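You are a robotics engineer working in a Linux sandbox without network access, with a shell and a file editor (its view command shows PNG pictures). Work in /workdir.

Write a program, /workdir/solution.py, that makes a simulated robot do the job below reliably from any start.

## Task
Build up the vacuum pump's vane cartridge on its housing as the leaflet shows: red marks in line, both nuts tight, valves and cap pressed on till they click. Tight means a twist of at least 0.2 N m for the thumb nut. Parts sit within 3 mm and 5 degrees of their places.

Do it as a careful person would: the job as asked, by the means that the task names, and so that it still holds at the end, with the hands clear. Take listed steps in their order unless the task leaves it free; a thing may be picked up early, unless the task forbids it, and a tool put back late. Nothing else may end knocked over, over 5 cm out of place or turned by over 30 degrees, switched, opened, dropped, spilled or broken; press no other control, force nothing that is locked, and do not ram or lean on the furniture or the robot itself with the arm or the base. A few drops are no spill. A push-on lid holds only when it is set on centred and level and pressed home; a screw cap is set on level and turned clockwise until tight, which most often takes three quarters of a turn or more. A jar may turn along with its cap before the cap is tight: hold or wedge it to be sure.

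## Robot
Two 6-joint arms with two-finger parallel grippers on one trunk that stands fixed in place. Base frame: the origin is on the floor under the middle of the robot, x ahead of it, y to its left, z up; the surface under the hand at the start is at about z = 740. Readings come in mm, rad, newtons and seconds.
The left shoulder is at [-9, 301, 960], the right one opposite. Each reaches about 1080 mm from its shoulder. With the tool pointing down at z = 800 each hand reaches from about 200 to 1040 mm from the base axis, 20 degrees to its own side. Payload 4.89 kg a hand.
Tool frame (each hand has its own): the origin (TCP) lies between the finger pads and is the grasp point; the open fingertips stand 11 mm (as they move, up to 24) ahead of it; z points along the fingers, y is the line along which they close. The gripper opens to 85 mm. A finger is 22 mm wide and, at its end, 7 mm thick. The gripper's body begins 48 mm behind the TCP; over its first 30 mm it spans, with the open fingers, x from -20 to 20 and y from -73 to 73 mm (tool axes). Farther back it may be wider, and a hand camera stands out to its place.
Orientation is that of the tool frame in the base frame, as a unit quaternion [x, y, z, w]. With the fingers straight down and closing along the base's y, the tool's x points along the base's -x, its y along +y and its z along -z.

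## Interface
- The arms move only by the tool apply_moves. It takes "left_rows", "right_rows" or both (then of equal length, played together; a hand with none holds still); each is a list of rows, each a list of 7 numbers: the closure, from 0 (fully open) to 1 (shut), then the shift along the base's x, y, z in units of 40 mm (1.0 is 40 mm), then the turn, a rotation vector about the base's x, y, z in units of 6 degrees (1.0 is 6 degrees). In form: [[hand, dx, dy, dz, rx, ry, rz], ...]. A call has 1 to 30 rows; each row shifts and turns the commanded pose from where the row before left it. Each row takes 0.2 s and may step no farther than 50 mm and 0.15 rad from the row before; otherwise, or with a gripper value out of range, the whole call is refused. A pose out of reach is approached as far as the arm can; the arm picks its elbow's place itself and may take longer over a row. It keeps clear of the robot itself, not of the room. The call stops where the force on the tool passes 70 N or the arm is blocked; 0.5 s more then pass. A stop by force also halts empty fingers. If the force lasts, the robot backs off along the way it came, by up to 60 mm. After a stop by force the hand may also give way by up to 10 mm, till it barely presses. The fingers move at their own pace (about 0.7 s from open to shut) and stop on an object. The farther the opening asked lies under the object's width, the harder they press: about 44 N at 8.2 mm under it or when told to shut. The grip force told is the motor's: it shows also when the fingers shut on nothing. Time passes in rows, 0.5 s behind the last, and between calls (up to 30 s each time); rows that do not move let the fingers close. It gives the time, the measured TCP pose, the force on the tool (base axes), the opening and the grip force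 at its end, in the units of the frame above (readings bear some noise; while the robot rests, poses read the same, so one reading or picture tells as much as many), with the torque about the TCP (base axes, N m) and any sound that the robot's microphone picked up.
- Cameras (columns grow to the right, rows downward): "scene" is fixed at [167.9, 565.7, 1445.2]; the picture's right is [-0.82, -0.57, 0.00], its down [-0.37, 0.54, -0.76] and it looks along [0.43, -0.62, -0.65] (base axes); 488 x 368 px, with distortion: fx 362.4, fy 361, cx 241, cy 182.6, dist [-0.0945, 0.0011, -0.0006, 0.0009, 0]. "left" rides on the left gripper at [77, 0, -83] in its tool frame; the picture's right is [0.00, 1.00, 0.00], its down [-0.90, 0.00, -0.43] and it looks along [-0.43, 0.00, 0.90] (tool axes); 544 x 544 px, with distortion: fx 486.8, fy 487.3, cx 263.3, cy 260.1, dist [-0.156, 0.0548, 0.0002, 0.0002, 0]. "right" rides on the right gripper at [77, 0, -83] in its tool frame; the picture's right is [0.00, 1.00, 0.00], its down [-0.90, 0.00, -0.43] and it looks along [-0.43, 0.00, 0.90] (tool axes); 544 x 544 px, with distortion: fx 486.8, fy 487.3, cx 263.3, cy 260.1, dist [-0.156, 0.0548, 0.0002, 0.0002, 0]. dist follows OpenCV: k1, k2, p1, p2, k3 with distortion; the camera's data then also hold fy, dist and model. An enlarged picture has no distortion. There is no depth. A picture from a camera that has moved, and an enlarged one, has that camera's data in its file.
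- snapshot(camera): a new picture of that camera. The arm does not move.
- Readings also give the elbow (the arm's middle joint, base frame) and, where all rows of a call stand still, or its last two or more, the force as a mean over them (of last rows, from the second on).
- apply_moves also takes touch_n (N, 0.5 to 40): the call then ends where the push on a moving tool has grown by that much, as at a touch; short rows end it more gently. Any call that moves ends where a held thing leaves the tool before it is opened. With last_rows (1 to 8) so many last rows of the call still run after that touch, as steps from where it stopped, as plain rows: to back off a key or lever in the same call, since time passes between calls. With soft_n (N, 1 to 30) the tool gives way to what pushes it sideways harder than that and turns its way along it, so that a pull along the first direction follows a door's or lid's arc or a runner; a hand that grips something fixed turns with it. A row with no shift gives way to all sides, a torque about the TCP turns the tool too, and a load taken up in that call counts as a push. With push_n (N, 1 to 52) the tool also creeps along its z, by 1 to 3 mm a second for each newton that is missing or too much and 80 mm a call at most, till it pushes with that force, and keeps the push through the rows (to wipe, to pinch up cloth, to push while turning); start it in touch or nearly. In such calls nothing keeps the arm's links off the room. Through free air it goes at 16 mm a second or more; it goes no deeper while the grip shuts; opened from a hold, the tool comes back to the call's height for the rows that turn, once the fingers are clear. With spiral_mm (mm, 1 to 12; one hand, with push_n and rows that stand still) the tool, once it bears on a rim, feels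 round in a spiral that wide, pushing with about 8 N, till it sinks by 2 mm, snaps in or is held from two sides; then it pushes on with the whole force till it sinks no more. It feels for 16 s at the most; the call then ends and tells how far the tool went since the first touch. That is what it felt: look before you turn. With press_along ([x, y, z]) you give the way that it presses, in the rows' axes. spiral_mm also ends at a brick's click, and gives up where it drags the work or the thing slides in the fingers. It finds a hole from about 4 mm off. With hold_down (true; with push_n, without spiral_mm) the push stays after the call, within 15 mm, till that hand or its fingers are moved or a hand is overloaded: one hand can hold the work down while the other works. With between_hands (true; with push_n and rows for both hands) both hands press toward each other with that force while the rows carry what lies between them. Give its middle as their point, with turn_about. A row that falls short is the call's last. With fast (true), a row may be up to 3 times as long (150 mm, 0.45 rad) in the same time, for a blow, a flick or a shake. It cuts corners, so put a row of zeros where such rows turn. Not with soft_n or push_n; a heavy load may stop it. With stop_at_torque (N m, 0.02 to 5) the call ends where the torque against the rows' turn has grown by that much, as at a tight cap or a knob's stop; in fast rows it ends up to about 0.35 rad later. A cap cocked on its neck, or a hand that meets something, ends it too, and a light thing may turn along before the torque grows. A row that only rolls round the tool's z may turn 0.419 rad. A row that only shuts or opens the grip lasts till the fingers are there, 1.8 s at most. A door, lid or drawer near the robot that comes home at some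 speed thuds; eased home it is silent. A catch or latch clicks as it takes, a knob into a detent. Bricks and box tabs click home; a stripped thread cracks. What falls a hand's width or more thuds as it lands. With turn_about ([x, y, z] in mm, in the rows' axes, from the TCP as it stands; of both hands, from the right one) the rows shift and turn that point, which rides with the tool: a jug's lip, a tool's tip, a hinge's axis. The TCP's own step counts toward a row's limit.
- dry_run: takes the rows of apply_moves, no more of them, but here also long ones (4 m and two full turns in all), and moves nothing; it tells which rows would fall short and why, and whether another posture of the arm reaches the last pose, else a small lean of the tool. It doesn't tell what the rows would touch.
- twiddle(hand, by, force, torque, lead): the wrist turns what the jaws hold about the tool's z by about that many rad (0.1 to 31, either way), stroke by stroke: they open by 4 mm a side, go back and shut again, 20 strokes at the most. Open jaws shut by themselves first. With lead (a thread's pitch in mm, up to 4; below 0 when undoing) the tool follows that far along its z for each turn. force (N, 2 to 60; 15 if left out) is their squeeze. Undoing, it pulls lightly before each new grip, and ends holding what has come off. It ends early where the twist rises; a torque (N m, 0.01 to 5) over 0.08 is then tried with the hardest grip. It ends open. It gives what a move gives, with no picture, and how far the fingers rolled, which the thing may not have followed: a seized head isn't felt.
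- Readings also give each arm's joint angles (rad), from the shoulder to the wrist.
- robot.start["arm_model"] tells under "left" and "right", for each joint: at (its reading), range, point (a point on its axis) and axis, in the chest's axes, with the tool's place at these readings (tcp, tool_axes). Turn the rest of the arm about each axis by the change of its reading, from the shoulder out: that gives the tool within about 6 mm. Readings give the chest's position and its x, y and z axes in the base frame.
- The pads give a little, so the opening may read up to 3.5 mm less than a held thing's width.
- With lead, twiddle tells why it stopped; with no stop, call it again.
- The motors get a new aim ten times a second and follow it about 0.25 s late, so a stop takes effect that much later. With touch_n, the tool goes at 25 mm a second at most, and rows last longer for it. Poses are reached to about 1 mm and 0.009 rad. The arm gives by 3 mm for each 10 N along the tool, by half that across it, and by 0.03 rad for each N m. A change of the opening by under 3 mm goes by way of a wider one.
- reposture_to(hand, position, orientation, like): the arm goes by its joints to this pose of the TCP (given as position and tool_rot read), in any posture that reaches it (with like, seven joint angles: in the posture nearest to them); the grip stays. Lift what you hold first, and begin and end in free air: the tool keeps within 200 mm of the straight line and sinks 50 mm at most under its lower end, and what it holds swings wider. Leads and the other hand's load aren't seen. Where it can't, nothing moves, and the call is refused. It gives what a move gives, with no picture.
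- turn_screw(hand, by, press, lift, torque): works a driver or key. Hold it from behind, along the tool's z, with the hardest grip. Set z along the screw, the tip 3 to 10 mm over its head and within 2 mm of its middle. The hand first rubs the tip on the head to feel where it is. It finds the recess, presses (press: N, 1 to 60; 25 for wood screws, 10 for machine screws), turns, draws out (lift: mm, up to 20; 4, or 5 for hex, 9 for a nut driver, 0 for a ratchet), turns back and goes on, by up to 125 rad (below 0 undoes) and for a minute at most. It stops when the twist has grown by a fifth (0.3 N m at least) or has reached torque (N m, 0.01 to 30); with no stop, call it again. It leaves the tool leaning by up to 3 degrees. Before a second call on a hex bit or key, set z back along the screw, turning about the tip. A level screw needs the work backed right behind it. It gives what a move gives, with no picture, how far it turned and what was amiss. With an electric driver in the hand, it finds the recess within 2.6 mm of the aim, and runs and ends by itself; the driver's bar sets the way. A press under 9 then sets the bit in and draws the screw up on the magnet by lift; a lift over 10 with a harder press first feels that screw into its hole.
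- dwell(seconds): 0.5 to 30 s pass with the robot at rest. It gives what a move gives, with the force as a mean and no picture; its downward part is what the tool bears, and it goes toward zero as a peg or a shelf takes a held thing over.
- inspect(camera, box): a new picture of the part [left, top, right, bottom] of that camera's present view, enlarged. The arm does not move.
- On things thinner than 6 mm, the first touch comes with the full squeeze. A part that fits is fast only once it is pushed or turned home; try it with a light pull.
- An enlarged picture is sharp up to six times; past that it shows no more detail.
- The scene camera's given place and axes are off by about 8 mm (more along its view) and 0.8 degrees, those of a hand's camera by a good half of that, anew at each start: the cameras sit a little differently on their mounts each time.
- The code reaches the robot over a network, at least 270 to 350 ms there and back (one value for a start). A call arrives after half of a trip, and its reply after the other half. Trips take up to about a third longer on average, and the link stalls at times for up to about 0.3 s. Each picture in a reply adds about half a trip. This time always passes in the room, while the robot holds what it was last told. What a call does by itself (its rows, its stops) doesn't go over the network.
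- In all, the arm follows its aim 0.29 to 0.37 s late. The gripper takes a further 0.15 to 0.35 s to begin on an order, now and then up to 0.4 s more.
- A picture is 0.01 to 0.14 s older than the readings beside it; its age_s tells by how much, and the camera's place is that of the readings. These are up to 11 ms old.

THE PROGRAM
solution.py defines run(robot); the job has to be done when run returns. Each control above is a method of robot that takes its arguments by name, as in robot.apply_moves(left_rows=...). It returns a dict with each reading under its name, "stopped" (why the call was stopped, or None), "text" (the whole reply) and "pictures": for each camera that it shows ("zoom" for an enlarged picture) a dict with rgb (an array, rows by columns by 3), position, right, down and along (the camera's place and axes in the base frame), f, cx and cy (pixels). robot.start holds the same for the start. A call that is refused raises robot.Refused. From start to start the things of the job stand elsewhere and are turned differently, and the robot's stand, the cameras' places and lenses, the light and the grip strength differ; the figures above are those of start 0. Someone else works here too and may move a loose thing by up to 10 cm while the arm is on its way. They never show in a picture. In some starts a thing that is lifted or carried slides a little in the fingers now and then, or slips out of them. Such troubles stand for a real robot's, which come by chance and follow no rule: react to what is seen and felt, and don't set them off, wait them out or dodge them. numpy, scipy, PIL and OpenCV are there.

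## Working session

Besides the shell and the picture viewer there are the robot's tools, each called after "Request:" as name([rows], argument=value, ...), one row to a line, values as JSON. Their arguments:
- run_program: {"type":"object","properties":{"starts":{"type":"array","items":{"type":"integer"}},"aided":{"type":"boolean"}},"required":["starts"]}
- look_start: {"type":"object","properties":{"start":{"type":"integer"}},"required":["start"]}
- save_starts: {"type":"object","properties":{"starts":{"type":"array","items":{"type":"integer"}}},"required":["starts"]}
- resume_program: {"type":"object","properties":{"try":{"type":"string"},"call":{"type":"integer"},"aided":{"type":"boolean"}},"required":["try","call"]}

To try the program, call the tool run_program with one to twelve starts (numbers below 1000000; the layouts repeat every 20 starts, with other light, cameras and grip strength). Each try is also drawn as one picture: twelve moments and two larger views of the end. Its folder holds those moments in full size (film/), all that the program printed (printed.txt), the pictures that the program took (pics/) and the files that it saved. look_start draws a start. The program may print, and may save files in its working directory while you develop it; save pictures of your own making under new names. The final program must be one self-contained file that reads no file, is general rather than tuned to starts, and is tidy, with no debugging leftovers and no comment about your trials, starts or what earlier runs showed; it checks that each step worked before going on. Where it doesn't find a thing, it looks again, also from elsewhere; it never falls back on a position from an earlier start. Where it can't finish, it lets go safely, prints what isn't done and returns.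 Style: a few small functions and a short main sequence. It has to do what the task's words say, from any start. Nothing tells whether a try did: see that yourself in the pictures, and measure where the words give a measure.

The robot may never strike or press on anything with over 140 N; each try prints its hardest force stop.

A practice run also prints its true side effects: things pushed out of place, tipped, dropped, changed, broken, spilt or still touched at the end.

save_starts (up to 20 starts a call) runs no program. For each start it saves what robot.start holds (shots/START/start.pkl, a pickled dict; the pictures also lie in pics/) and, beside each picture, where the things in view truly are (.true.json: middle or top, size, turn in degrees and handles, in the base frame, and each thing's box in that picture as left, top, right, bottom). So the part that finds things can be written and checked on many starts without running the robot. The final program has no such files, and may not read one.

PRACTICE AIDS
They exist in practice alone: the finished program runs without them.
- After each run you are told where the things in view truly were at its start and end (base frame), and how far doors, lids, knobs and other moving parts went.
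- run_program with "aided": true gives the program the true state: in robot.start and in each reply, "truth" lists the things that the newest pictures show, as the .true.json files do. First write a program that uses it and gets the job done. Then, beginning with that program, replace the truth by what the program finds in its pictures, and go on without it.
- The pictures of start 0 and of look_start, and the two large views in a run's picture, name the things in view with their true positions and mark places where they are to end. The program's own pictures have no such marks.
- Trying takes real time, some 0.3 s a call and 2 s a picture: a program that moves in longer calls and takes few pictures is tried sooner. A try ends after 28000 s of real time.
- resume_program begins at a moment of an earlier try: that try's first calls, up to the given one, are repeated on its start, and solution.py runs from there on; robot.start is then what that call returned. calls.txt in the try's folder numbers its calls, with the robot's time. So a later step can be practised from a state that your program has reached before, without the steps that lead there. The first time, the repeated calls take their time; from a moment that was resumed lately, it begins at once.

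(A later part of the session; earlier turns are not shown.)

```bash
cd /workdir; cp -r src dev/src_v5; grep RESULT runs/017_*/printed.txt; wc -l src/*.py; ls runs/017_start125
```

```text
runs/017_start120/printed.txt:c82 193s RESULT end cover OK 109 [([543.0, -347.0, 749.0], 0)] 
runs/017_start120/printed.txt:c127 324s RESULT tall vane OK 128 [([567.0, -16.0, 752.0], 180), ([728.0, -242.0, 764.0], 0)] 
runs/017_start120/printed.txt:c149 378s RESULT short rotor OK 51 [([660.0, 210.0, 748.0], 0)] 
runs/017_start120/printed.txt:c173 434s RESULT shaft seal OK 54 [([790.0, -171.0, 744.0], 0)] 
runs/017_start120/printed.txt:c195 497s RESULT exhaust valve OK 60 [] 
runs/017_start120/printed.txt:c241 648s RESULT short vane OK 149 [([629.0, -102.0, 748.0], 0), ([653.0, -1.0, 748.0], 0)] 
runs/017_start120/printed.txt:c300 811s RESULT tall vane OK 159 [([567.0, -16.0, 752.0], 180), ([728.0, -242.0, 764.0], 0)] 
runs/017_start120/printed.txt:c321 861s RESULT tall rotor OK 47 [([780.0, -56.0, 752.0], 0)] 
runs/017_start120/printed.txt:c508 1319s RESULT spacer collar MISSING 455 [([575.0, -249.0, 745.0], 0), ([512.0, -381.0, 757.0], 0)] 
runs/017_start121/printed.txt:c93 257s RESULT tall vane OK 172 [([566.0, -211.0, 752.0], 180), ([728.0, -242.0, 764.0], 0)] 
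runs/017_start121/printed.txt:c127 347s RESULT spacer collar OK 87 [([561.0, 149.0, 745.0], 0), ([802.0, -131.0, 745.0], 0)] 
runs/017_start121/printed.txt:c159 433s RESULT tall vane OK 83 [([563.0, -211.0, 752.0], 180), ([728.0, -242.0, 764.0], 0)] 
runs/017_start121/printed.txt:c181 489s RESULT exhaust valve OK 53 [([637.0, 6.0, 746.0], 0)] 
runs/017_start121/printed.txt:c206 575s RESULT short vane OK 83 [([649.0, -221.0, 748.0], 0), ([711.0, -118.0, 760.0], 0)] 
runs/017_start121/printed.txt:c251 713s RESULT short vane OK 135 [([711.0, -118.0, 760.0], 0)] 
runs/017_start121/printed.txt:c272 764s RESULT shaft seal OK 48 [([485.0, 60.0, 744.0], 0)] 
runs/017_start121/printed.txt:c293 816s RESULT bearing cap OK 49 [] 
runs/017_start121/printed.txt:c314 869s RESULT thumb nut OK 50 [([588.0, -354.0, 747.0], 0), ([451.0, -383.0, 747.0], 0)] 
runs/017_start121/printed.txt:c336 933s RESULT short vane OK 61 [([712.0, -117.0, 760.0], 0)] 
runs/017_start121/printed.txt:c411 1162s RESULT dowel pin OK 226 [([764.0, -224.0, 794.0], 180), ([764.0, -296.0, 794.0], 0)] 
runs/017_start123/printed.txt:c69 162s RESULT bearing cap OK 83 [([640.0, 80.0, 746.0], 0)] 
runs/017_start123/printed.txt:c90 212s RESULT end cover OK 47 [([539.0, -260.0, 749.0], 0)] 
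runs/017_start123/printed.txt:c203 479s RESULT tall vane MISSING 264 [([750.0, -237.0, 759.0], 90), ([728.0, -242.0, 764.0], 0)] 
runs/017_start123/printed.txt:c293 674s RESULT short vane FAILED 190 [([476.0, 96.0, 846.0], 100)] 
runs/017_start123/printed.txt:c415 869s RESULT spacer collar FAILED 189 [([567.0, -30.0, 745.0], 0), ([516.0, -127.0, 745.0], 0)] 
runs/017_start123/printed.txt:c581 1116s RESULT shaft seal MISSING 246 [([802.0, -173.0, 744.0], 0)] 
runs/017_start125/printed.txt:c136 379s RESULT bearing cap OK 294 [] 
runs/017_start125/printed.txt:c159 434s RESULT shaft seal OK 52 [([638.0, -314.0, 744.0], 180)] 
runs/017_start125/printed.txt:c210 610s RESULT short vane OK 172 [([417.0, 15.0, 748.0], 0), ([490.0, -384.0, 748.0], 0)] 
runs/017_start125/printed.txt:c259 748s RESULT tall vane OK 136 [([728.0, -206.0, 764.0], 0), ([447.0, -224.0, 752.0], 0)] 
runs/017_start125/printed.txt:c280 798s RESULT tall rotor OK 47 [([503.0, 6.0, 752.0], 0)] 
runs/017_start125/printed.txt:c301 853s RESULT end cover OK 51 [([549.0, -150.0, 749.0], 0)] 
runs/017_start125/printed.txt:c520 1380s RESULT tall vane TIMEOUT 524 [([734.0, -196.0, 759.0], 90), ([447.0, -224.0, 752.0], 0)] 
runs/017_start126/printed.txt:c81 192s RESULT bearing cap OK 112 [] 
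runs/017_start126/printed.txt:c103 244s RESULT short rotor OK 50 [([621.0, -6.0, 748.0], 0)] 
runs/017_start126/printed.txt:c124 291s RESULT spacer collar OK 43 [([583.0, -247.0, 745.0], 0), ([581.0, -154.0, 745.0], 0)] 
runs/017_start126/printed.txt:c145 340s RESULT thumb nut OK 46 [([605.0, -287.0, 747.0], 0)] 
runs/017_start126/printed.txt:c177 442s RESULT short vane OK 99 [([792.0, -10.0, 748.0], 0), ([556.0, -73.0, 748.0], 0)] 
runs/017_start126/printed.txt:c198 488s RESULT shaft seal OK 44 [([660.0, -267.0, 744.0], 0)] 
runs/017_start126/printed.txt:c375 922s RESULT tall vane FAILED 431 [([721.0, -169.0, 742.0], 90), ([728.0, -242.0, 764.0], 0)] 
runs/017_start126/printed.txt:c396 976s RESULT end cover OK 46 [([506.0, 60.0, 749.0], 0)] 
runs/017_start126/printed.txt:c419 1030s RESULT tall rotor OK 50 [([818.0, 228.0, 752.0], 0)] 
runs/017_start126/printed.txt:c484 1219s RESULT dowel pin OK 186 [([764.0, -224.0, 794.0], 180), ([764.0, -296.0, 794.0], 0)] 
runs/017_start128/printed.txt:c106 273s RESULT exhaust valve OK 189 [] 
runs/017_start128/printed.txt:c165 458s RESULT tall vane OK 181 [([520.0, -61.0, 752.0], 0), ([728.0, -242.0, 764.0], 0)] 
runs/017_start128/printed.txt:c233 654s RESULT short rotor OK 193 [([491.0, -150.0, 748.0], 0)] 
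runs/017_start128/printed.txt:c272 769s RESULT short vane OK 112 [([611.0, -285.0, 748.0], 0), ([657.0, -147.0, 748.0], 0)] 
runs/017_start128/printed.txt:c294 819s RESULT shaft seal OK 47 [([562.0, -215.0, 744.0], 0)] 
runs/017_start128/printed.txt:c489 1271s RESULT tall vane MISSING 449 [([520.0, -61.0, 752.0], 0), ([747.0, -241.0, 759.0], 90)] 
runs/017_start131/printed.txt:c115 312s RESULT tall vane OK 226 [([551.0, -34.0, 752.0], 0)] 
runs/017_start131/printed.txt:c136 368s RESULT tall vane OK 53 [([550.0, -34.0, 752.0], 0)] 
runs/017_start131/printed.txt:c157 416s RESULT end cover OK 45 [([614.0, -146.0, 749.0], 0)] 
runs/017_start131/printed.txt:c239 694s RESULT dowel pin OK 275 [([763.0, -273.0, 794.0], 178), ([764.0, -346.0, 794.0], 0)] 
runs/017_start131/printed.txt:c272 780s RESULT thumb nut OK 83 [([675.0, -427.0, 747.0], 0), ([500.0, -375.0, 747.0], 0)] 
runs/017_start131/printed.txt:c293 828s RESULT short rotor OK 45 [([714.0, 22.0, 748.0], 0)] 
runs/017_start131/printed.txt:c314 876s RESULT tall rotor OK 45 [([797.0, -56.0, 752.0], 0)] 
runs/017_start131/printed.txt:c359 1011s RESULT bearing cap OK 132 [] 
runs/017_start131/printed.txt:c509 1386s RESULT tall vane MISSING 372 [([550.0, -34.0, 752.0], 0), ([727.0, -293.0, 759.0], 90)] 
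runs/017_start134/printed.txt:c199 453s RESULT tall vane MISSING 369 [] 
runs/017_start134/printed.txt:c220 508s RESULT short rotor OK 49 [([759.0, 56.0, 748.0], 0)] 
runs/017_start134/printed.txt:c232 531s RESULT tall vane MISSING 20 [([737.0, -311.0, 763.0], 90), ([679.0, -322.0, 742.0], 90)] 
runs/017_start134/printed.txt:c254 589s RESULT short vane OK 56 [([594.0, -282.0, 748.0], 0), ([636.0, -109.0, 748.0], 0)] 
runs/017_start134/printed.txt:c275 637s RESULT end cover OK 45 [([501.0, -84.0, 749.0], 0)] 
runs/017_start134/printed.txt:c301 713s RESULT short vane OK 73 [([596.0, -280.0, 748.0], 0), ([636.0, -109.0, 748.0], 0)] 
runs/017_start134/printed.txt:c322 764s RESULT tall rotor OK 48 [([673.0, 52.0, 752.0], 0)] 
runs/017_start134/printed.txt:c344 824s RESULT bearing cap OK 58 [] 
runs/017_start134/printed.txt:c603 1439s RESULT tall vane TIMEOUT 611 [([737.0, -311.0, 763.0], 90), ([752.0, -346.0, 759.0], 90)] 
runs/017_start136/printed.txt:c96 247s RESULT tall vane OK 166 [([531.0, 120.0, 752.0], 180), ([828.0, -242.0, 764.0], 0)] 
runs/017_start136/printed.txt:c149 425s RESULT short vane OK 175 [([516.0, -210.0, 748.0], 0), ([898.0, -128.0, 748.0], 0)] 
runs/017_start136/printed.txt:c211 623s RESULT short vane OK 195 [([517.0, -210.0, 748.0], 180), ([898.0, -128.0, 748.0], 0)] 
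runs/017_start136/printed.txt:c454 1376s RESULT dowel pin MISSING 751 [([892.0, -197.0, 755.0], 71), ([864.0, -296.0, 794.0], 0)] 
runs/017_start137/printed.txt:c69 164s RESULT end cover OK 82 [([581.0, -38.0, 749.0], 0)] 
runs/017_start137/printed.txt:c221 548s RESULT tall vane MISSING 381 [([719.0, -143.0, 746.0], 90), ([728.0, -242.0, 764.0], 0)] 
runs/017_start137/printed.txt:c261 667s RESULT dowel pin OK 114 [([765.0, -223.0, 794.0], 178), ([764.0, -296.0, 794.0], 0)] 
runs/017_start137/printed.txt:c298 757s RESULT spacer collar OK 88 [([664.0, -281.0, 745.0], 0), ([602.0, -294.0, 745.0], 0)] 
runs/017_start137/printed.txt:c333 868s RESULT short vane OK 108 [([723.0, -137.0, 748.0], 0), ([624.0, -211.0, 748.0], 0)] 
runs/017_start137/printed.txt:c390 1028s RESULT bearing cap OK 156 [] 
runs/017_start137/printed.txt:c413 1082s RESULT tall rotor OK 52 [([586.0, 209.0, 752.0], 0)] 
runs/017_start138/printed.txt:c70 171s RESULT short vane OK 87 [([516.0, -195.0, 748.0], 0), ([682.0, -119.0, 760.0], 0)] 
runs/017_start138/printed.txt:c92 224s RESULT tall rotor OK 50 [([684.0, 130.0, 752.0], 0)] 
runs/017_start138/printed.txt:c242 699s RESULT exhaust valve TIMEOUT 472 [] 
runs/017_start138/printed.txt:c263 751s RESULT thumb nut OK 50 [([425.0, -231.0, 747.0], 0)] 
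runs/017_start138/printed.txt:c288 815s RESULT spacer collar OK 62 [([569.0, -269.0, 745.0], 0), ([780.0, -183.0, 745.0], 0)] 
runs/017_start138/printed.txt:c332 941s RESULT tall vane OK 123 [([596.0, -20.0, 752.0], 0), ([728.0, -292.0, 764.0], 0)] 
runs/017_start138/printed.txt:c375 1063s RESULT tall vane OK 119 [([597.0, -18.0, 752.0], 0), ([728.0, -292.0, 764.0], 0)] 
runs/017_start139/printed.txt:c99 276s RESULT short vane OK 193 [([505.0, -124.0, 748.0], 180), ([757.0, -466.0, 748.0], 0)] 
runs/017_start139/printed.txt:c120 326s RESULT tall rotor OK 47 [([688.0, 37.0, 752.0], 0)] 
runs/017_start139/printed.txt:c353 964s RESULT exhaust valve TIMEOUT 635 [([639.0, -165.0, 746.0], 180), ([733.0, -182.0, 746.0], 0)] 
runs/017_start139/printed.txt:c386 1047s RESULT thumb nut OK 81 [([446.0, -337.0, 747.0], 0), ([819.0, -170.0, 747.0], 0)] 
runs/017_start139/printed.txt:c423 1142s RESULT spacer collar OK 92 [([445.0, -237.0, 745.0], 0), ([551.0, -200.0, 750.0], 178)] 
  327 src/a_shapes.py
  469 src/b_vision.py
  244 src/c_bench.py
  143 src/d_arm.py
  207 src/e_plan.py
  521 src/f_job.py
 1911 total
calls.txt
e0067.pkl
e0085.pkl
e0102.pkl
e0118.pkl
e0134.pkl
e0157.pkl
e0166.pkl
e0185.pkl
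e0191.pkl
e0208.pkl
e0234.pkl
e0240.pkl
e0257.pkl
e0278.pkl
e0299.pkl
e0366.pkl
e0428.pkl
e0520.pkl
film
film.png
pics
printed.txt
solution.py
state_0048.pkl
state_0137.pkl
state_0160.pkl
state_0211.pkl
state_0260.pkl
state_0281.pkl
state_0302.pkl
v001.jpg
v001.pkl
v002.jpg
v002.pkl
v003.jpg
v003.pkl
v004.jpg
v004.pkl
v005.jpg
v005.pkl
v006.jpg
v006.pkl
v007.jpg
v007.pkl
v008.jpg
v008.pkl
v009.jpg
v009.pkl
v010.jpg
v010.pkl
v011.jpg
v011.pkl
v012.jpg
v012.pkl
v013.jpg
v013.pkl
v014.jpg
v014.pkl
v015.jpg
v015.pkl
v016.jpg
v016.pkl
v017.jpg
v017.pkl
v018.jpg
v018.pkl
v019.jpg
v019.pkl
v020.jpg
v020.pkl
v021.jpg
v021.pkl
v022.jpg
v022.pkl
v023.jpg
v023.pkl
v024.jpg
v024.pkl
v025.jpg
v025.pkl
v026.jpg
v026.pkl
v027.jpg
v027.pkl
v028.jpg
v028.pkl
v029.jpg
v029.pkl
v030.jpg
v030.pkl
v031.jpg
v031.pkl
v032.jpg
v032.pkl
v033.jpg
v033.pkl
v034.jpg
v034.pkl
v035.jpg
v035.pkl
v036.jpg
v036.pkl
v037.jpg
v037.pkl
v038.jpg
v038.pkl
v039.jpg
v039.pkl
v040.jpg
v040.pkl
v041.jpg
v041.pkl
v042.jpg
v042.pkl
v043.jpg
v043.pkl
v044.jpg
v044.pkl
v045.jpg
v045.pkl
v046.jpg
v046.pkl
v047.jpg
v047.pkl
v048.jpg
v048.pkl
v049.jpg
v049.pkl
v050.jpg
v050.pkl
v051.jpg
v051.pkl
v052.jpg
v052.pkl
v053.jpg
v053.pkl
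v054.jpg
v054.pkl
v055.jpg
v055.pkl
v056.jpg
v056.pkl
v057.jpg
v057.pkl
v058.jpg
v058.pkl
v059.jpg
v059.pkl
v060.jpg
v060.pkl
v061.jpg
v061.pkl
v062.jpg
v062.pkl
v063.jpg
v063.pkl
v064.jpg
v064.pkl
v065.jpg
v065.pkl
v066.jpg
v066.pkl
v067.jpg
v067.pkl
v068.jpg
v068.pkl
v069.jpg
v069.pkl
v070.jpg
v070.pkl
v071.jpg
v071.pkl
v072.jpg
v072.pkl
v073.jpg
v073.pkl
v074.jpg
v074.pkl
v075.jpg
v075.pkl
v076.jpg
v076.pkl
v077.jpg
v077.pkl
v078.jpg
v078.pkl
v079.jpg
v079.pkl
v080.jpg
v080.pkl
v081.jpg
v081.pkl
v082.jpg
v082.pkl
v083.jpg
v083.pkl
v084.jpg
v084.pkl
v085.jpg
v085.pkl
v086.jpg
v086.pkl
v087.jpg
v087.pkl
v088.jpg
v088.pkl
v089.jpg
v089.pkl
v090.jpg
v090.pkl
v091.jpg
v091.pkl
v092.jpg
v092.pkl
v093.jpg
v093.pkl
v094.jpg
v094.pkl
v095.jpg
v095.pkl
v096.jpg
v096.pkl
v097.jpg
v097.pkl
v098.jpg
v098.pkl
v099.jpg
v099.pkl
v100.jpg
v100.pkl
v101.jpg
v101.pkl
v102.jpg
v102.pkl
v103.jpg
v103.pkl
v104.jpg
v104.pkl
v105.jpg
v105.pkl
v106.jpg
v106.pkl
v107.jpg
v107.pkl
v108.jpg
v108.pkl
v109.jpg
v109.pkl
v110.jpg
v110.pkl
v111.jpg
v111.pkl
v112.jpg
v112.pkl
v113.jpg
v113.pkl
v114.jpg
v114.pkl
v115.jpg
v115.pkl
v116.jpg
v116.pkl
v117.jpg
v117.pkl
v118.jpg
v118.pkl
v119.jpg
v119.pkl
v120.jpg
v120.pkl
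v121.jpg
v121.pkl
v122.jpg
v122.pkl
v123.jpg
v123.pkl
```

```bash
cd /workdir; cat src/c_bench.py
```

```text
# ---------------------------------------------------------------- the bench

FAMILIES = [[SHORT_STATOR, TALL_STATOR, MIDDLE_PLATE, COVER], [TALL_ROTOR, SHORT_ROTOR],
            [NUT], [CAP], [SEAL], [VALVE], [TALL_VANE], [COLLAR], [SHORT_VANE]]
LEAFLET_HALF_WIDTH, LEAFLET_LENGTH, LEAFLET_LEAN = 209.0, 320.0, 60.0


def wood_at(views, points):
    """Which points of the bench any picture shows as bare wood."""
    return np.any([(lookup(view.colours["wood"], view.project(points)) > 0)
                   & (apply(inverse(view.pose), points)[..., 2] > 50) for view in views], axis=0)


def find_leaflet(views, floor):
    """The leaflet's foot: the edge of the wide gap in the wood behind the housing."""
    cells = np.dstack([*np.mgrid[-600:600:2.0, 0:400:2.0], np.zeros((600, 200))])
    wood = wood_at(views, apply(floor, cells))
    feet = np.mgrid[-220:220:3.0, 70:220:2.0].reshape(2, -1).T

    def bare(yaw, margin):
        half = LEAFLET_HALF_WIDTH + margin
        border = [(x, -margin, 0) for x in np.linspace(-200, 200, 40)]
        border += [(side * half, y, 0) for side in (-1, 1) for y in range(10, 130, 10)]
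        index = np.int32((feet[:, None] + apply(pose(yaw=yaw), border)[:, :2] + [600, 0]) / 2)
        return wood[index[..., 0], index[..., 1].clip(0, 199)].mean(1)

    yaws = np.arange(-15, 15.1, 1.0)
    scores = np.array([bare(yaw, 2) + bare(yaw, 7) - bare(yaw, -2) - bare(yaw, -7) for yaw in yaws])
    turn, foot = np.unravel_index(scores.argmax(), scores.shape)
    paper = floor @ pose(*feet[foot], yaw=yaws[turn], roll=LEAFLET_LEAN)
    return Solid(paper @ pose(0, LEAFLET_LENGTH / 2, -200), (LEAFLET_HALF_WIDTH, LEAFLET_LENGTH / 2, 0.5, 200))


def find_walls(views, z):
    """The walls stand where the wood ends, ahead of the robot and to its right."""
    cells = np.dstack([*np.mgrid[200:1400:4.0, -900:600:4.0], np.full((300, 375), z)])
    wood = wood_at(views, cells)
    back, right = cells[wood.sum(1) > 25, 0, 0].max(), cells[0, wood.sum(0) > 25, 1].min()
    return [Solid(pose(back + 100, 0, z), (100, 2000, 1, 2000)), Solid(pose(0, right - 100, z), (2000, 100, 1, 2000))]


class Bench:
    """What is known of the bench: its fixtures, the loose parts, other things and what is built."""

    def __init__(self, housing, views):
        self.housing, self.z = housing, housing[2, 3] - HOUSING_HEIGHT
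        self.floor = housing @ pose(z=-HOUSING_HEIGHT)
        self.flange = Solid(self.floor, (64, 44, 3, FLANGE_HEIGHT))
        self.leaflet, self.walls = find_leaflet(views, self.floor), find_walls(views, self.z)
        self.rack = self.find_rack(views)
        self.built = [Solid(self.floor, (*PLATE, HOUSING_HEIGHT))]
        self.rotor = np.eye(4)  # how the top rotor sits in the housing's frame
        self.parts, self.clutter = self.pins(), []
        self.upset = set()      # the kinds that may have fallen over
        self.doubts, self.bumps = [], []  # sightings that did not hold, and what the fingers have met

    def find_rack(self, views):
        racks = []
        for view in sorted(views, key=lambda view: -view.colours["steel"][:360].sum()):
            racks = strongest(racks + detect(view, [RACK], self.z, self.open_pixels(view, [self.leaflet])))
            if racks and racks[0].score > 0.7:
                break
        if not racks:
            raise Trouble("the rack is not in sight")
        return racks[0]

    def pins(self):
        return [Part(DOWEL, self.rack.pose @ pose(x, y, SLEEVE_TOP - SLEEVE_DEPTH), 1.0, SLEEVE_DEPTH) for x, y in SLEEVES]

    def empty_sleeves(self):
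        return [pin for pin in self.pins() if not any(overlap(pin, part) for part in self.parts_of(DOWEL))]

    def parts_of(self, kind):
        return [part for part in self.parts if part.kind.upright is kind]

    def sure(self, but=None):
        """The loose parts that have been seen well."""
        return [part for part in self.parts if part is not but and part.score > 0.6]

    def top(self):
        """The topmost plate of the stack."""
        return [solid for solid in self.built if solid.size[:3] == PLATE][-1]

    def add(self, part):
        self.built.append(part)
        if part.kind is COVER:
            self.built += [post(part.pose, 0, 0, 8.6, 17), *[post(part.pose, x, y, 3, 18.3) for x, y in NIPPLES]]

    def fixtures(self):
        """All that stands fast but the flange and the walls."""
        floor, rack = self.floor, self.rack.pose
        return [self.leaflet, self.rack, Solid(rack, (97, 11, 1, 6)), *[post(rack, x, y, 7, SLEEVE_TOP) for x, y in SLEEVES],
                Solid(self.housing, (5.1, 3.5, 1, SHAFT_TOP)), *[post(self.housing, x, y, 3, STUD_TOP) for x, y in STUDS],
                *[post(floor, x, y, 5.5, FLANGE_HEIGHT + 5) for x in (-56, 56) for y in (-36, 36)], *self.built]

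    def obstacles(self, but=None):
        loose = [thing for thing in self.parts + self.clutter if but is None or not overlap(thing, but)]
        return [*self.fixtures(), self.flange, *self.walls, *loose, *self.bumps]

    def around(self, part):
        """What the hand has to keep clear of as it takes a part."""
        if part.tilted:
            return [*self.obstacles(but=part), Solid(raised(self.floor, -1), (2000, 2000, 1, 0))]
        return standing_out(self.obstacles(but=part), part.pose[2, 3] + part.sunk)

    def free_spots(self, kind, but=None):
        """The most open spot in front of the housing on each side, in the housing's frame."""
        solids, best = self.obstacles(but), []
        for side in (1, -1):
            spots = np.array([(side * x, y, 0) for x in range(0, 250, 15) for y in range(-300, -90, 15)], float)
            room = np.min([distance_outside(solid.size, apply(inverse(solid.pose) @ self.floor, spots))
                           for solid in solids], axis=0) - kind.size[0]
            worths = np.minimum(room, 70) - 0.03 * np.linalg.norm(spots, axis=1)
            best.append((worths.max(), *spots[worths.argmax(), :2]))
        return [(x, y) for _, x, y in sorted(best, reverse=True)]

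    def open_pixels(self, view, solids):
        """The pixels near bare wood that these solids do not cover."""
        reach = 45 * view.pixels_per_mm(view.on_plane(view.centre[None], self.z)[0])
        near = cv2.distanceTransform(np.uint8(~view.colours["wood"]), cv2.DIST_L2, 3) < reach
        return near & view.clear & ~silhouettes(view, solids + self.walls, self.z, 2)

    def in_view(self, view, thing):
        return (apply(inverse(view.pose), thing.pose[:3, 3])[2] > 50
                and view.share(view.clear, surround(thing, 0, min(thing.size[3], 24))) > 0.9)

    def visible(self, part, tool):
        """The share of a part that the camera sees past other things from a tool pose."""
        points = np.vstack([surround(part, -1, z, 8) for z in (part.sunk + 2, part.size[3])])
        rays = points + np.linspace(0.02, 1, 40)[:, None, None] * ((tool @ MOUNT)[:3, 3] - points)
        room = np.min([distance_from(solid, rays).min(0) for solid in self.obstacles(but=part)], axis=0)
        local = apply(inverse(tool @ MOUNT), points)
        return np.mean((room > 0) & (abs(local[:, :2]).max(1) < 0.5 * local[:, 2]))

    def doubted(self, kind, spot):
        """Whether a close look has twice failed to show a kind at a spot."""
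        return sum(other is kind.upright and np.linalg.norm((at - spot)[:2]) < 12 for other, at in self.doubts) > 1

    def forget(self, part, doubt=False):
        self.parts = [other for other in self.parts if other is not part]
        if doubt:
            self.doubts.append((part.kind.upright, part.middle))

    def keep(self, found):
        found = [part for part in found if not self.doubted(part.kind, part.middle)]
        self.parts = strongest(found + [part for part in self.parts if part.score > 0.25])

    def observe(self, view, wanted):
        """Bring the loose things up to date with one picture."""
        perched = [part for part in self.parts if part.pose[2, 3] > self.z + 5]
        free = self.open_pixels(view, [*self.fixtures(), self.flange, *perched])
        for part in self.parts:
            if self.in_view(view, part) and view.share(free, surround(part, -1, part.size[3])) > 0.8:
                part.score *= 0.85 * (view.share(view.colours["wood"], surround(part, -1, part.size[3])) < 0.5)
        found = []
        for family in FAMILIES:
            kinds = [kind for kind in family if kind in wanted]
            new = detect(view, kinds, self.z, free) if kinds else []
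            if family[0].colour != "black":
                free &= ~silhouettes(view, new, self.z, 1.5)
            found += [part for part in new if not any(overlap(part, solid) for solid in (self.flange, self.rack))]
        self.keep(found + self.racked_vanes(view) * (TALL_VANE in wanted))
        self.note_clutter(view, free)

    def racked_vanes(self, view):
        slots = [Part(TALL_VANE, self.rack.pose @ pose(x, y, RACK_HEIGHT - SLOT_DEPTH), 0.9, SLOT_DEPTH) for x, y in SLOTS]
        return [vane for vane in slots if self.in_view(view, vane)
                and view.share(view.colours["brown"], np.vstack([surround(vane, -1.5, z) for z in (12, 21)])) > 0.2]

    def racked_pins(self, view):
        return [pin for pin in self.empty_sleeves() if refind(view, DOWEL.above(48), pin.pose, 3).score > 0.42]

    def note_clutter(self, view, free):
        """Keep as an obstacle whatever else lies on the wood."""
        scale = view.pixels_per_mm(view.on_plane(view.centre[None], self.z)[0])
        rest = free & ~view.colours["wood"] & ~silhouettes(view, [*self.fixtures(), self.flange, *self.parts], self.z, 5)
        rest = cv2.morphologyEx(np.uint8(rest), cv2.MORPH_OPEN, np.ones((int(3 * scale) + 1,) * 2))
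        self.clutter = [thing for thing in self.clutter if not self.in_view(view, thing)]
        for contour in cv2.findContours(rest, cv2.RETR_EXTERNAL, cv2.CHAIN_APPROX_SIMPLE)[0]:
            (x, y), (length, width), yaw = cv2.minAreaRect(np.float32(view.on_plane(contour[:, 0], self.z)[:, :2]))
            thing = Solid(pose(x, y, self.z, yaw), (length / 2, width / 2, 1, min(60, 1.5 * min(length, width))))
            if (max(length, width) < 120 and x > self.housing[0, 3] - 430
                    and view.share(view.colours["wood"], surround(thing, 4, 0)) > 0.6):
                self.clutter.append(thing)

    def evidence(self, view, kind, but=None):
        """How much each pixel of a picture speaks for a lost part or, below 0, against it."""
        loose, fixed = self.sure(but), [*self.fixtures(), self.flange]
        red_marks = post(self.floor, 0, -PLATE[1], 7, top_of(self.top()) - self.z)
        alike = [self.leaflet, *self.walls, *loose, red_marks, *[part for part in self.built if part.size[:3] != PLATE]]
        alike += [thing for thing in self.clutter if min(thing.size[:2]) > kind.size[0] + 12]
        alike += {"steel": fixed, "black": fixed, "blue": [self.flange, self.built[0]]}.get(kind.colour, [])
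        shows = cv2.morphologyEx(np.uint8(view.colours[kind.colour]), cv2.MORPH_CLOSE, np.ones((5, 5))) > 0
        bare = view.colours["wood"] & ~silhouettes(view, fixed + loose, self.z, 1)
        return np.float32(np.where(shows & ~silhouettes(view, alike, self.z, 2), 1, -0.4 * bare))

    def clues(self, view, kind):
        """The spots where a picture shows a patch of a part's colour that nothing known accounts for."""
        patches = cv2.morphologyEx(np.uint8(self.evidence(view, kind) > 0), cv2.MORPH_OPEN, np.ones((3, 3)))
        _, _, stats, pixels = cv2.connectedComponentsWithStats(patches)
        supports, found = [self.flange, self.rack, self.top()], []
        for area, pixel in zip(stats[1:, cv2.CC_STAT_AREA], pixels[1:]):
            ray = view.on_plane(np.tile(pixel, (24, 1)), self.z + np.arange(120, 0, -5)[:, None])
            hits = np.min([distance_from(support, ray - 5 * UP) for support in supports], axis=0) < 0
            spot = ray[hits.argmax() if hits.any() else -1]
            share = area / view.pixels_per_mm(spot) ** 2 / (2 * kind.size[0] * kind.height)
            if 0.1 < share < 6 and spot[1] < 380 and spot[0] > self.housing[0, 3] - 440 and not self.doubted(kind, spot):
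                found.append((abs(np.log(share)), spot))
        return [spot for _, spot in sorted(found, key=lambda entry: entry[0])[:4]]

    def ground(self, spot, but=None):
        """A function that gives the height of the bench, or of what stands on it, under points near a spot."""
        corner = spot[:2] - 150
        cells = np.dstack([*np.mgrid[:300, :300][::-1], np.zeros((300, 300))]) + [*corner, 0]
        heights = np.full((300, 300), self.z, np.float32)
        for solid in [*self.fixtures(), self.flange, *self.sure(but)]:
            if leaning(solid.pose) < 4 and distance_from(solid, spot) < 150:
                covered = distance_outside(solid.size, apply(inverse(solid.pose), cells)) < -1.5
                heights[covered] = heights[covered].clip(top_of(solid))
        return lambda points: cv2.remap(heights, np.float32(points[..., :2] - corner), None, cv2.INTER_NEAREST,
                                        borderMode=cv2.BORDER_REPLICATE)

    def make_out(self, views, kind, spot, radius, but=None):
        """The best match for a part near a spot, however it may lie there."""
        evidence = [self.evidence(view, kind, but) for view in views]
        return find_fallen(views, evidence, kind, spot, radius, self.ground(spot, but))

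    def search_top(self, view, support, kinds):
        """Look for small parts that rest on the flange, the rack or the stack."""
        z = top_of(support)
        layer = Solid(raised(support.pose, support.size[3]), (*support.size[:3], 16))
        free = view.clear & silhouettes(view, [layer], z, 6) & ~silhouettes(view, standing_out(self.fixtures(), z), z, 0)
        self.keep([part for kind in kinds if kind.size[1] < 20 for part in detect(view, [kind], z, free, 12)
                   if part.score > 0.56 and distance_from(support, raised(part.pose, -9)[:3, 3]) < -1.5])

    def watch_rotor(self, view, housing):
        """Note how the top rotor sits, as long as it is in sight."""
        rotors = [part for part in self.built if isinstance(part, Part) and part.kind in (TALL_ROTOR, SHORT_ROTOR)]
        if rotors and top_of(rotors[-1]) > top_of(self.top()) - 2:
            seat = housing @ inverse(self.housing) @ rotors[-1].pose
            seen = fit([view], rotors[-1].kind.above(12), seat, (0.4, 0.4, 0, 0, 0, 4), 1.5)
            self.rotor = inverse(seat) @ seen.pose if seen.score > 0.4 else np.eye(4)
```

```bash
cd /workdir; cat src/f_job.py | head -280
```

```text
# ---------------------------------------------------------------- the job

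STEPS = [
    Step(SEAL, 0, 0, -9, (SHAFT_TOP, 0), 0),
    Step(TALL_ROTOR, 0, 0, 0, (SHAFT_TOP,)),
    Step(TALL_STATOR, 0, 0, 0, (STUD_TOP,)),
    *[Step(TALL_VANE, x, 0, 0, (24,), 24) for x in (-14.4, 14.4)],
    Step(MIDDLE_PLATE, 0, 0, 24, (STUD_TOP,)),
    Step(SHORT_ROTOR, 0, 0, 34, (SHAFT_TOP,)),
    Step(SHORT_STATOR, 0, 0, 34, (STUD_TOP,)),
    *[Step(SHORT_VANE, x, 0, 34, (50,), 50) for x in (-14.4, 14.4)],
    Step(COVER, 0, 0, 50, (STUD_TOP,)),
    *[Step(DOWEL, x, y, -11.8, (62,), 62) for x, y in DOWEL_HOLES],
    *[Step(COLLAR, x, y, 62, (STUD_TOP,)) for x, y in STUDS],
    *[Step(NUT, x, y, 72, (STUD_TOP,), finish="screw") for x, y in STUDS],
    Step(CAP, 0, 0, 62, (67,), finish="click"),
    *[Step(VALVE, x, y, 62, (68.3,), finish="click") for x, y in NIPPLES],
]

SURVEY = {"right": [(450, -170, 0, 10), (450, -370, -10, 10), (450, -370, -65, 0), (600, -370, -45, 0),
                    (730, -340, -15, 0), (610, -220, 0, 10), (760, -170, 0, 10), (745, -40, 0, 10)],
          "left": [(450, 250, 0, 10), (450, 40, 0, 10), (600, 90, 0, 10), (600, 280, 0, 10), (730, 210, 10, 0)]}
BENCH_HEIGHT = 740.0
ATTEMPTS = 16
SEATED = 2.2       # how far over its seat a part may seem to be when it is home
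THREAD = 6.0       # how far over its seat a nut meets the thread
NUT_TORQUE, TIGHT = 0.35, 0.27  # N m: the twist asked for, and the least that is accepted


def survey_poses(arm, offset):
    return [pose(x - offset, y, 1080 - offset, yaw, pitch) @ DOWN for x, y, yaw, pitch in SURVEY[arm.side]]


class Job:
    def __init__(self, robot):
        self.robot, self.arms = robot, [Arm(robot, "right"), Arm(robot, "left")]
        self.bench, self.arm, self.todo = None, self.arms[1], list(STEPS)
        self.site = self.arm.tool  # where a part was last taken from

    # ---- getting about

    def use(self, arm):
        """Send the other arm to its rest before this one works."""
        if self.arm is not arm:
            self.travel(self.arm.rest)
        self.arm = arm

    def above(self, tool):
        """The pose over this one at which the hand and its load clear the studs."""
        hang = max(25, np.linalg.norm(self.arm.held.pose[:3, 3])) if self.arm.held else 25
        return raised(tool, max(0, self.bench.housing[2, 3] + STUD_TOP + 14 + hang - tool[2, 3]))

    def refuge(self, tool):
        """The nearest upright pose at which the hand may turn, clear of the leaflet and the wall."""
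        x, y, z = tool[:3, 3]
        x, y = min(x, self.bench.housing[0, 3] + 40 + 0.5 * (z - 900)), max(y, self.bench.walls[1].pose[1, 3] + 320)
        return pose(x, y, z, self.arm.twist(tool) - self.arm.twist(pose(x, y, z) @ DOWN)) @ DOWN

    def travel(self, goal):
        arm = self.arm
        if self.bench is None:
            return arm.move(goal)
        start, end = self.above(arm.tool), self.above(goal)
        if apart(start, end) < 15 and np.linalg.norm(turn_between(start, end)) < 10:
            return arm.move(goal)
        return arm.move(start, self.refuge(start), self.refuge(end), end, goal)

    def approach(self, goal):
        """Travel to a pose that work starts from; a move ends early where it touches the edge of the reach."""
        for _ in range(2):
            self.travel(goal)
            if apart(self.arm.tool, goal) < 15:
                return
            say("FELL SHORT", self.arm.tool[:3, 3], goal[:3, 3])
            self.arm.move(self.refuge(self.above(self.arm.tool)))
        raise Trouble(f"the {self.arm.side} arm does not reach far enough")

    def look_from(self, arm, tool):
        self.use(arm)
        arm.opening = FULL_OPENING
        self.travel(tool)
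        return arm.snapshot()

    # ---- finding things

    def calibrate(self, guess):
        """Look at the housing from several sides, to learn its pose and the camera's mount."""
        arm, point, views = self.arm, guess[:3, 3], []
        ahead = -arm.twist(pose(*point) @ DOWN)
        level = [pose(*point + 130 * UP, ahead + turn) @ DOWN for turn in (-80, 80)]
        for tool in (aimed(point, 250, ahead, 12), level[0], aimed(point, 250, ahead, -20, 55),
                     aimed(point, 250, ahead, -20, -55), level[1]):
            arm.move(tool)
            views.append(arm.close_up(point + 10 * UP, 85))
        found = calibrate(views, guess)
        say(arm.side, "housing", found.pose[:3, 3], heading(found.pose), found.score)
        if found.score < 0.5:
            raise Trouble(f"the {arm.side} camera does not make out the housing")
        arm.housing = found.pose
        return views

    def map_bench(self, offset):
        right, left = self.arms
        views = [self.look_from(right, tool) for tool in survey_poses(right, offset)]
        found = strongest([part for view in views for part in housings(view, BENCH_HEIGHT)])
        if not found:
            raise Trouble("the housing is not in sight")
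        close = self.calibrate(found[0].pose)
        views += [self.look_from(left, tool) for tool in survey_poses(left, offset)]
        close += self.calibrate(right.housing)
        self.bench = Bench(right.housing, views)
        for view in views + close:
            self.bench.observe(view, self.wanted())
        for view in close:
            if self.lacks(SHORT_VANE):
                self.bench.search_top(view, self.bench.flange, [SHORT_VANE])
        say("parts", [(p.kind.name, int(p.pose[0, 3]), int(p.pose[1, 3]), round(float(p.score), 2)) for p in self.bench.parts])

    def explore(self):
        """Map the bench; where that fails, once more from other places."""
        try:
            self.map_bench(0)
        except Trouble as trouble:
            print(f"{trouble}; looking again")
            self.map_bench(40)

    def wanted(self):
        return [step.kind for step in self.todo]

    def nearest(self, point):
        """Take the arm into use that looks best at a point."""
        self.use(self.arms[int(point[1] > 100)])
        return self.arm

    def vantage(self, part, yaws, *tools):
        """Of some tool poses and those that look at a part from some sides, the first with a good view."""
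        aims = [self.refuge(self.above(aimed(part.pose[:3, 3], 230, yaw))) for yaw in yaws]
        return max([*tools, *filter(self.arm.reaches, aims)], default=None,
                   key=lambda tool: min(0.7, self.bench.visible(part, tool)))

    def examine(self, part, radius):
        """See from three sides how a part lies that is thought to be within a radius of some pose."""
        arm, bench, views = self.nearest(part.middle), self.bench, []
        for yaws in ((-90, -130, -50), (0, -25, 25), (90, 130, 50)):
            if (tool := self.vantage(part, yaws)) is not None:
                arm.opening = FULL_OPENING
                self.travel(tool)
                views.append(arm.close_up(part.middle, max(part.size[0], part.size[3] / 2) + radius + 10))
        seen = bench.make_out(views, part.kind.upright, part.middle, radius, part) if views else replace(part, score=0)
        say("examined", part.kind.name, part.middle, radius, seen.kind.size[3], seen.middle, round(leaning(seen.pose)), seen.score, views=views, parts=[seen], ctx=(self, part, radius))
        confirmed = seen.score >= 0.55 and seen.kind.upright is part.kind.upright
        bench.forget(part, doubt=not confirmed)
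        if seen.score >= 0.55:
            bench.keep([seen := replace(seen, score=max(seen.score, 0.7))])
        return seen if confirmed and seen in bench.parts else None

    def lookouts(self, kind):
        """Arms and poses to look from: round the hand and its last pick, at unknown things, everywhere."""
        unknown = [thing.pose for thing in self.bench.clutter if thing.pose[1, 3] < 340
                   and abs(max(thing.size[:2]) - max(kind.size[0], kind.height / 2)) < 12]
        spots = [(self.arm.tool, (0,)), (self.site, (0, 80, -80)), *[(spot, (0,)) for spot in unknown],
                 (self.bench.housing, (0, 80, -80))]
        for spot, yaws in spots:
            arm = self.nearest(spot[:3, 3])
            yield from ((arm, self.refuge(aimed([*spot[:2, 3], self.bench.z], 350, yaw))) for yaw in yaws)
        for offset in (0, 40):
            for arm in sorted(self.arms, key=lambda arm: arm is not self.arm):
                yield from ((arm, tool) for tool in survey_poses(arm, offset))

    def search(self, view, kind):
        """Go over a picture for a kind in any posture, enlarging the fixtures and what has its colour."""
        arm, bench, clues = self.arm, self.bench, []
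        bench.upset.add(kind)
        bench.observe(view, self.wanted())
        say("search", kind.name, [(p.kind.size, p.pose[:3, 3].round(), round(float(p.score), 2)) for p in bench.parts_of(kind)], np.array(bench.clues(view, kind)).round().tolist(), view=view, parts=bench.parts)
        for spot in bench.clues(view, kind) * self.lacks(kind):
            clues += bench.clues(arm.close_up(spot, max(kind.size[0], kind.height / 2) + 22), kind)[:1]
        for fixture, supports in ((bench.rack, [bench.rack]), (bench.flange, [bench.flange, bench.top()])):
            if self.lacks(kind) and (kind is DOWEL or not clues) and bench.in_view(view, fixture):
                close = arm.close_up(apply(fixture.pose, 25 * UP), fixture.size[0] + 25)
                if kind is DOWEL and fixture is bench.rack:
                    bench.keep(bench.racked_pins(close))
                    clues += [pin.middle for pin in bench.empty_sleeves() if not bench.doubted(kind, pin.middle)]
                for support in supports * (not clues):
                    bench.search_top(close, support, [kind, *FALLEN.get(kind, [])])
                say("search", kind.name, [(p.kind.size, p.pose[:3, 3].round(), round(float(p.score), 2)) for p in bench.parts_of(kind)], view=close, parts=bench.parts)
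        shape = FALLEN[kind][0] if kind is DOWEL else kind
        for spot in clues:
            if self.lacks(kind):
                self.examine(Part(shape, pose(*spot - shape.height / 2 * UP)), 8 + shape.size[0] / 2)

    def lacks(self, kind):
        return len(self.bench.parts_of(kind)) < self.wanted().count(kind)

    def locate(self, kind):
        """The next part of a kind to take; if too few are known, they are searched for first."""
        for _ in range(2):
            bench, lookouts = self.bench, self.lookouts(kind)
            while self.lacks(kind) and (lookout := next(lookouts, None)):
                self.search(self.look_from(*lookout), kind)
            if bench.parts_of(kind):
                return max(bench.parts_of(kind), key=lambda part: part.score + overlap(part, bench.top()))
            bench.doubts = []
        raise Missing(f"no {kind.name} can be found")

    # ---- planning

    def seat(self, arm, step):
        """A step's pose as an arm sees it; the vanes go where their rotor's slots are."""
        frame = self.bench.rotor if step.kind in (TALL_VANE, SHORT_VANE) and step.gates else np.eye(4)
        return arm.housing @ frame @ pose(step.x, step.y, step.z)

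    def asides(self, kind, part=None):
        """Places in the open where a part can be set down, to be gripped anew."""
        bench = self.bench
        if kind is DOWEL:
            spots = [apply(inverse(bench.housing), pin.pose[:3, 3]) for pin in bench.empty_sleeves()]
            return [Step(kind, x, y, z, (z + SLEEVE_DEPTH,), z + SLEEVE_DEPTH) for x, y, z in spots]
        return [Step(kind, x, y, -HOUSING_HEIGHT, (), period=180 * bool(kind.righted), gap=12)
                for x, y in bench.free_spots(kind, part)]

    def plan(self, part, step):
        """An arm, a grip and where it takes the part: to its place if possible, else a stage nearer."""
        kind, ways = part.kind, [(partial(plain_grips, part.kind, False), self.asides(part.kind, part))]
        if kind.righted:
            ways.insert(0, (partial(turning_grips, kind), [step] * (step.kind is DOWEL) + self.asides(kind.righted, part)))
        elif kind is DOWEL or not part.tilted:
            ways.insert(0, (partial(plain_grips, kind, True), [step]))
        arms = sorted(self.arms, key=lambda arm: np.linalg.norm(part.pose[:3, 3] - arm.base) + 130 * (arm.side == "left"))
        for batches, goals in ways:
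            for goal, arm in product(goals, arms):
                if grip := best_grip(arm, part, batches(), self.bench, goal, self.seat(arm, goal)):
                    return arm, grip, goal
        return min(arms, key=lambda arm: not in_reach(arm, raised(pose(*part.pose[:3, 3]) @ DOWN, 40))), None, None

    # ---- taking a part

    def revisit(self, part, step):
        """A part as it lies now, since it may have been moved or knocked over; None if it is gone."""
        if (step.kind in self.bench.upset or part.score < 0.7) and not part.sunk:
            return self.examine(part, 8)
        arm, grip, _ = self.plan(part, step)
        self.use(arm)
        upright = grip and leaning(grip.pose) < 5
        hover = self.above(grip.tool(part.pose)) if upright else self.refuge(self.above(aimed(part.pose[:3, 3], 230, 0)))
        self.bench.observe(self.look_from(arm, hover), self.wanted())
        return min(self.bench.parts_of(step.kind), key=lambda other: apart(other.pose, part.pose), default=None)

    def fetch(self, step):
        """Take up a part for a step; gives where it is to go, or None if it had to be freed first."""
        part = self.revisit(self.locate(step.kind), step)
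        if part is None:
            raise Trouble(f"the {step.kind.name} is no longer there")
        arm, grip, goal = self.plan(part, step)
        say("plan", part.kind.size, part.pose[:3, 3], heading(part.pose), arm.side, grip and ("turn" if grip.turned else "plain"), "direct" if goal is step else goal and (goal.x, goal.y))
        self.use(arm)
        self.site = part.pose
        if grip:
            self.pick(part, grip)
        else:
            self.drag(part)
        return goal

    def look_closely(self, part, *tools):
        """A part's exact pose, seen from a given pose or a better one; a fallen part's is known already."""
        arm, kind = self.arm, part.kind
        guess = raised(part.pose, arm.housing[2, 3] - self.bench.housing[2, 3])
        if kind.righted or part.tilted:
            return guess
        tool = self.vantage(part, (0, 45, -45, 90, -90, 130, -130), *tools)
        if not any(tool is given for given in tools):
            arm.opening = FULL_OPENING
        self.approach(tool)
        view = arm.close_up(apply(guess, max(0.7 * kind.height, kind.height - 12) * UP), kind.size[0] + 16)
        seen = refind(view, kind.above(max(part.sunk - 1, kind.height - 36)), guess, 4, 6 if kind.period else 0)
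        say("look", kind.name, kind.size[3], arm.side, part.pose[:3, 3], seen.pose[:3, 3] - guess[:3, 3], seen.score, view=view, parts=[seen])
        for family in FAMILIES[:2]:
            if kind in family:
```

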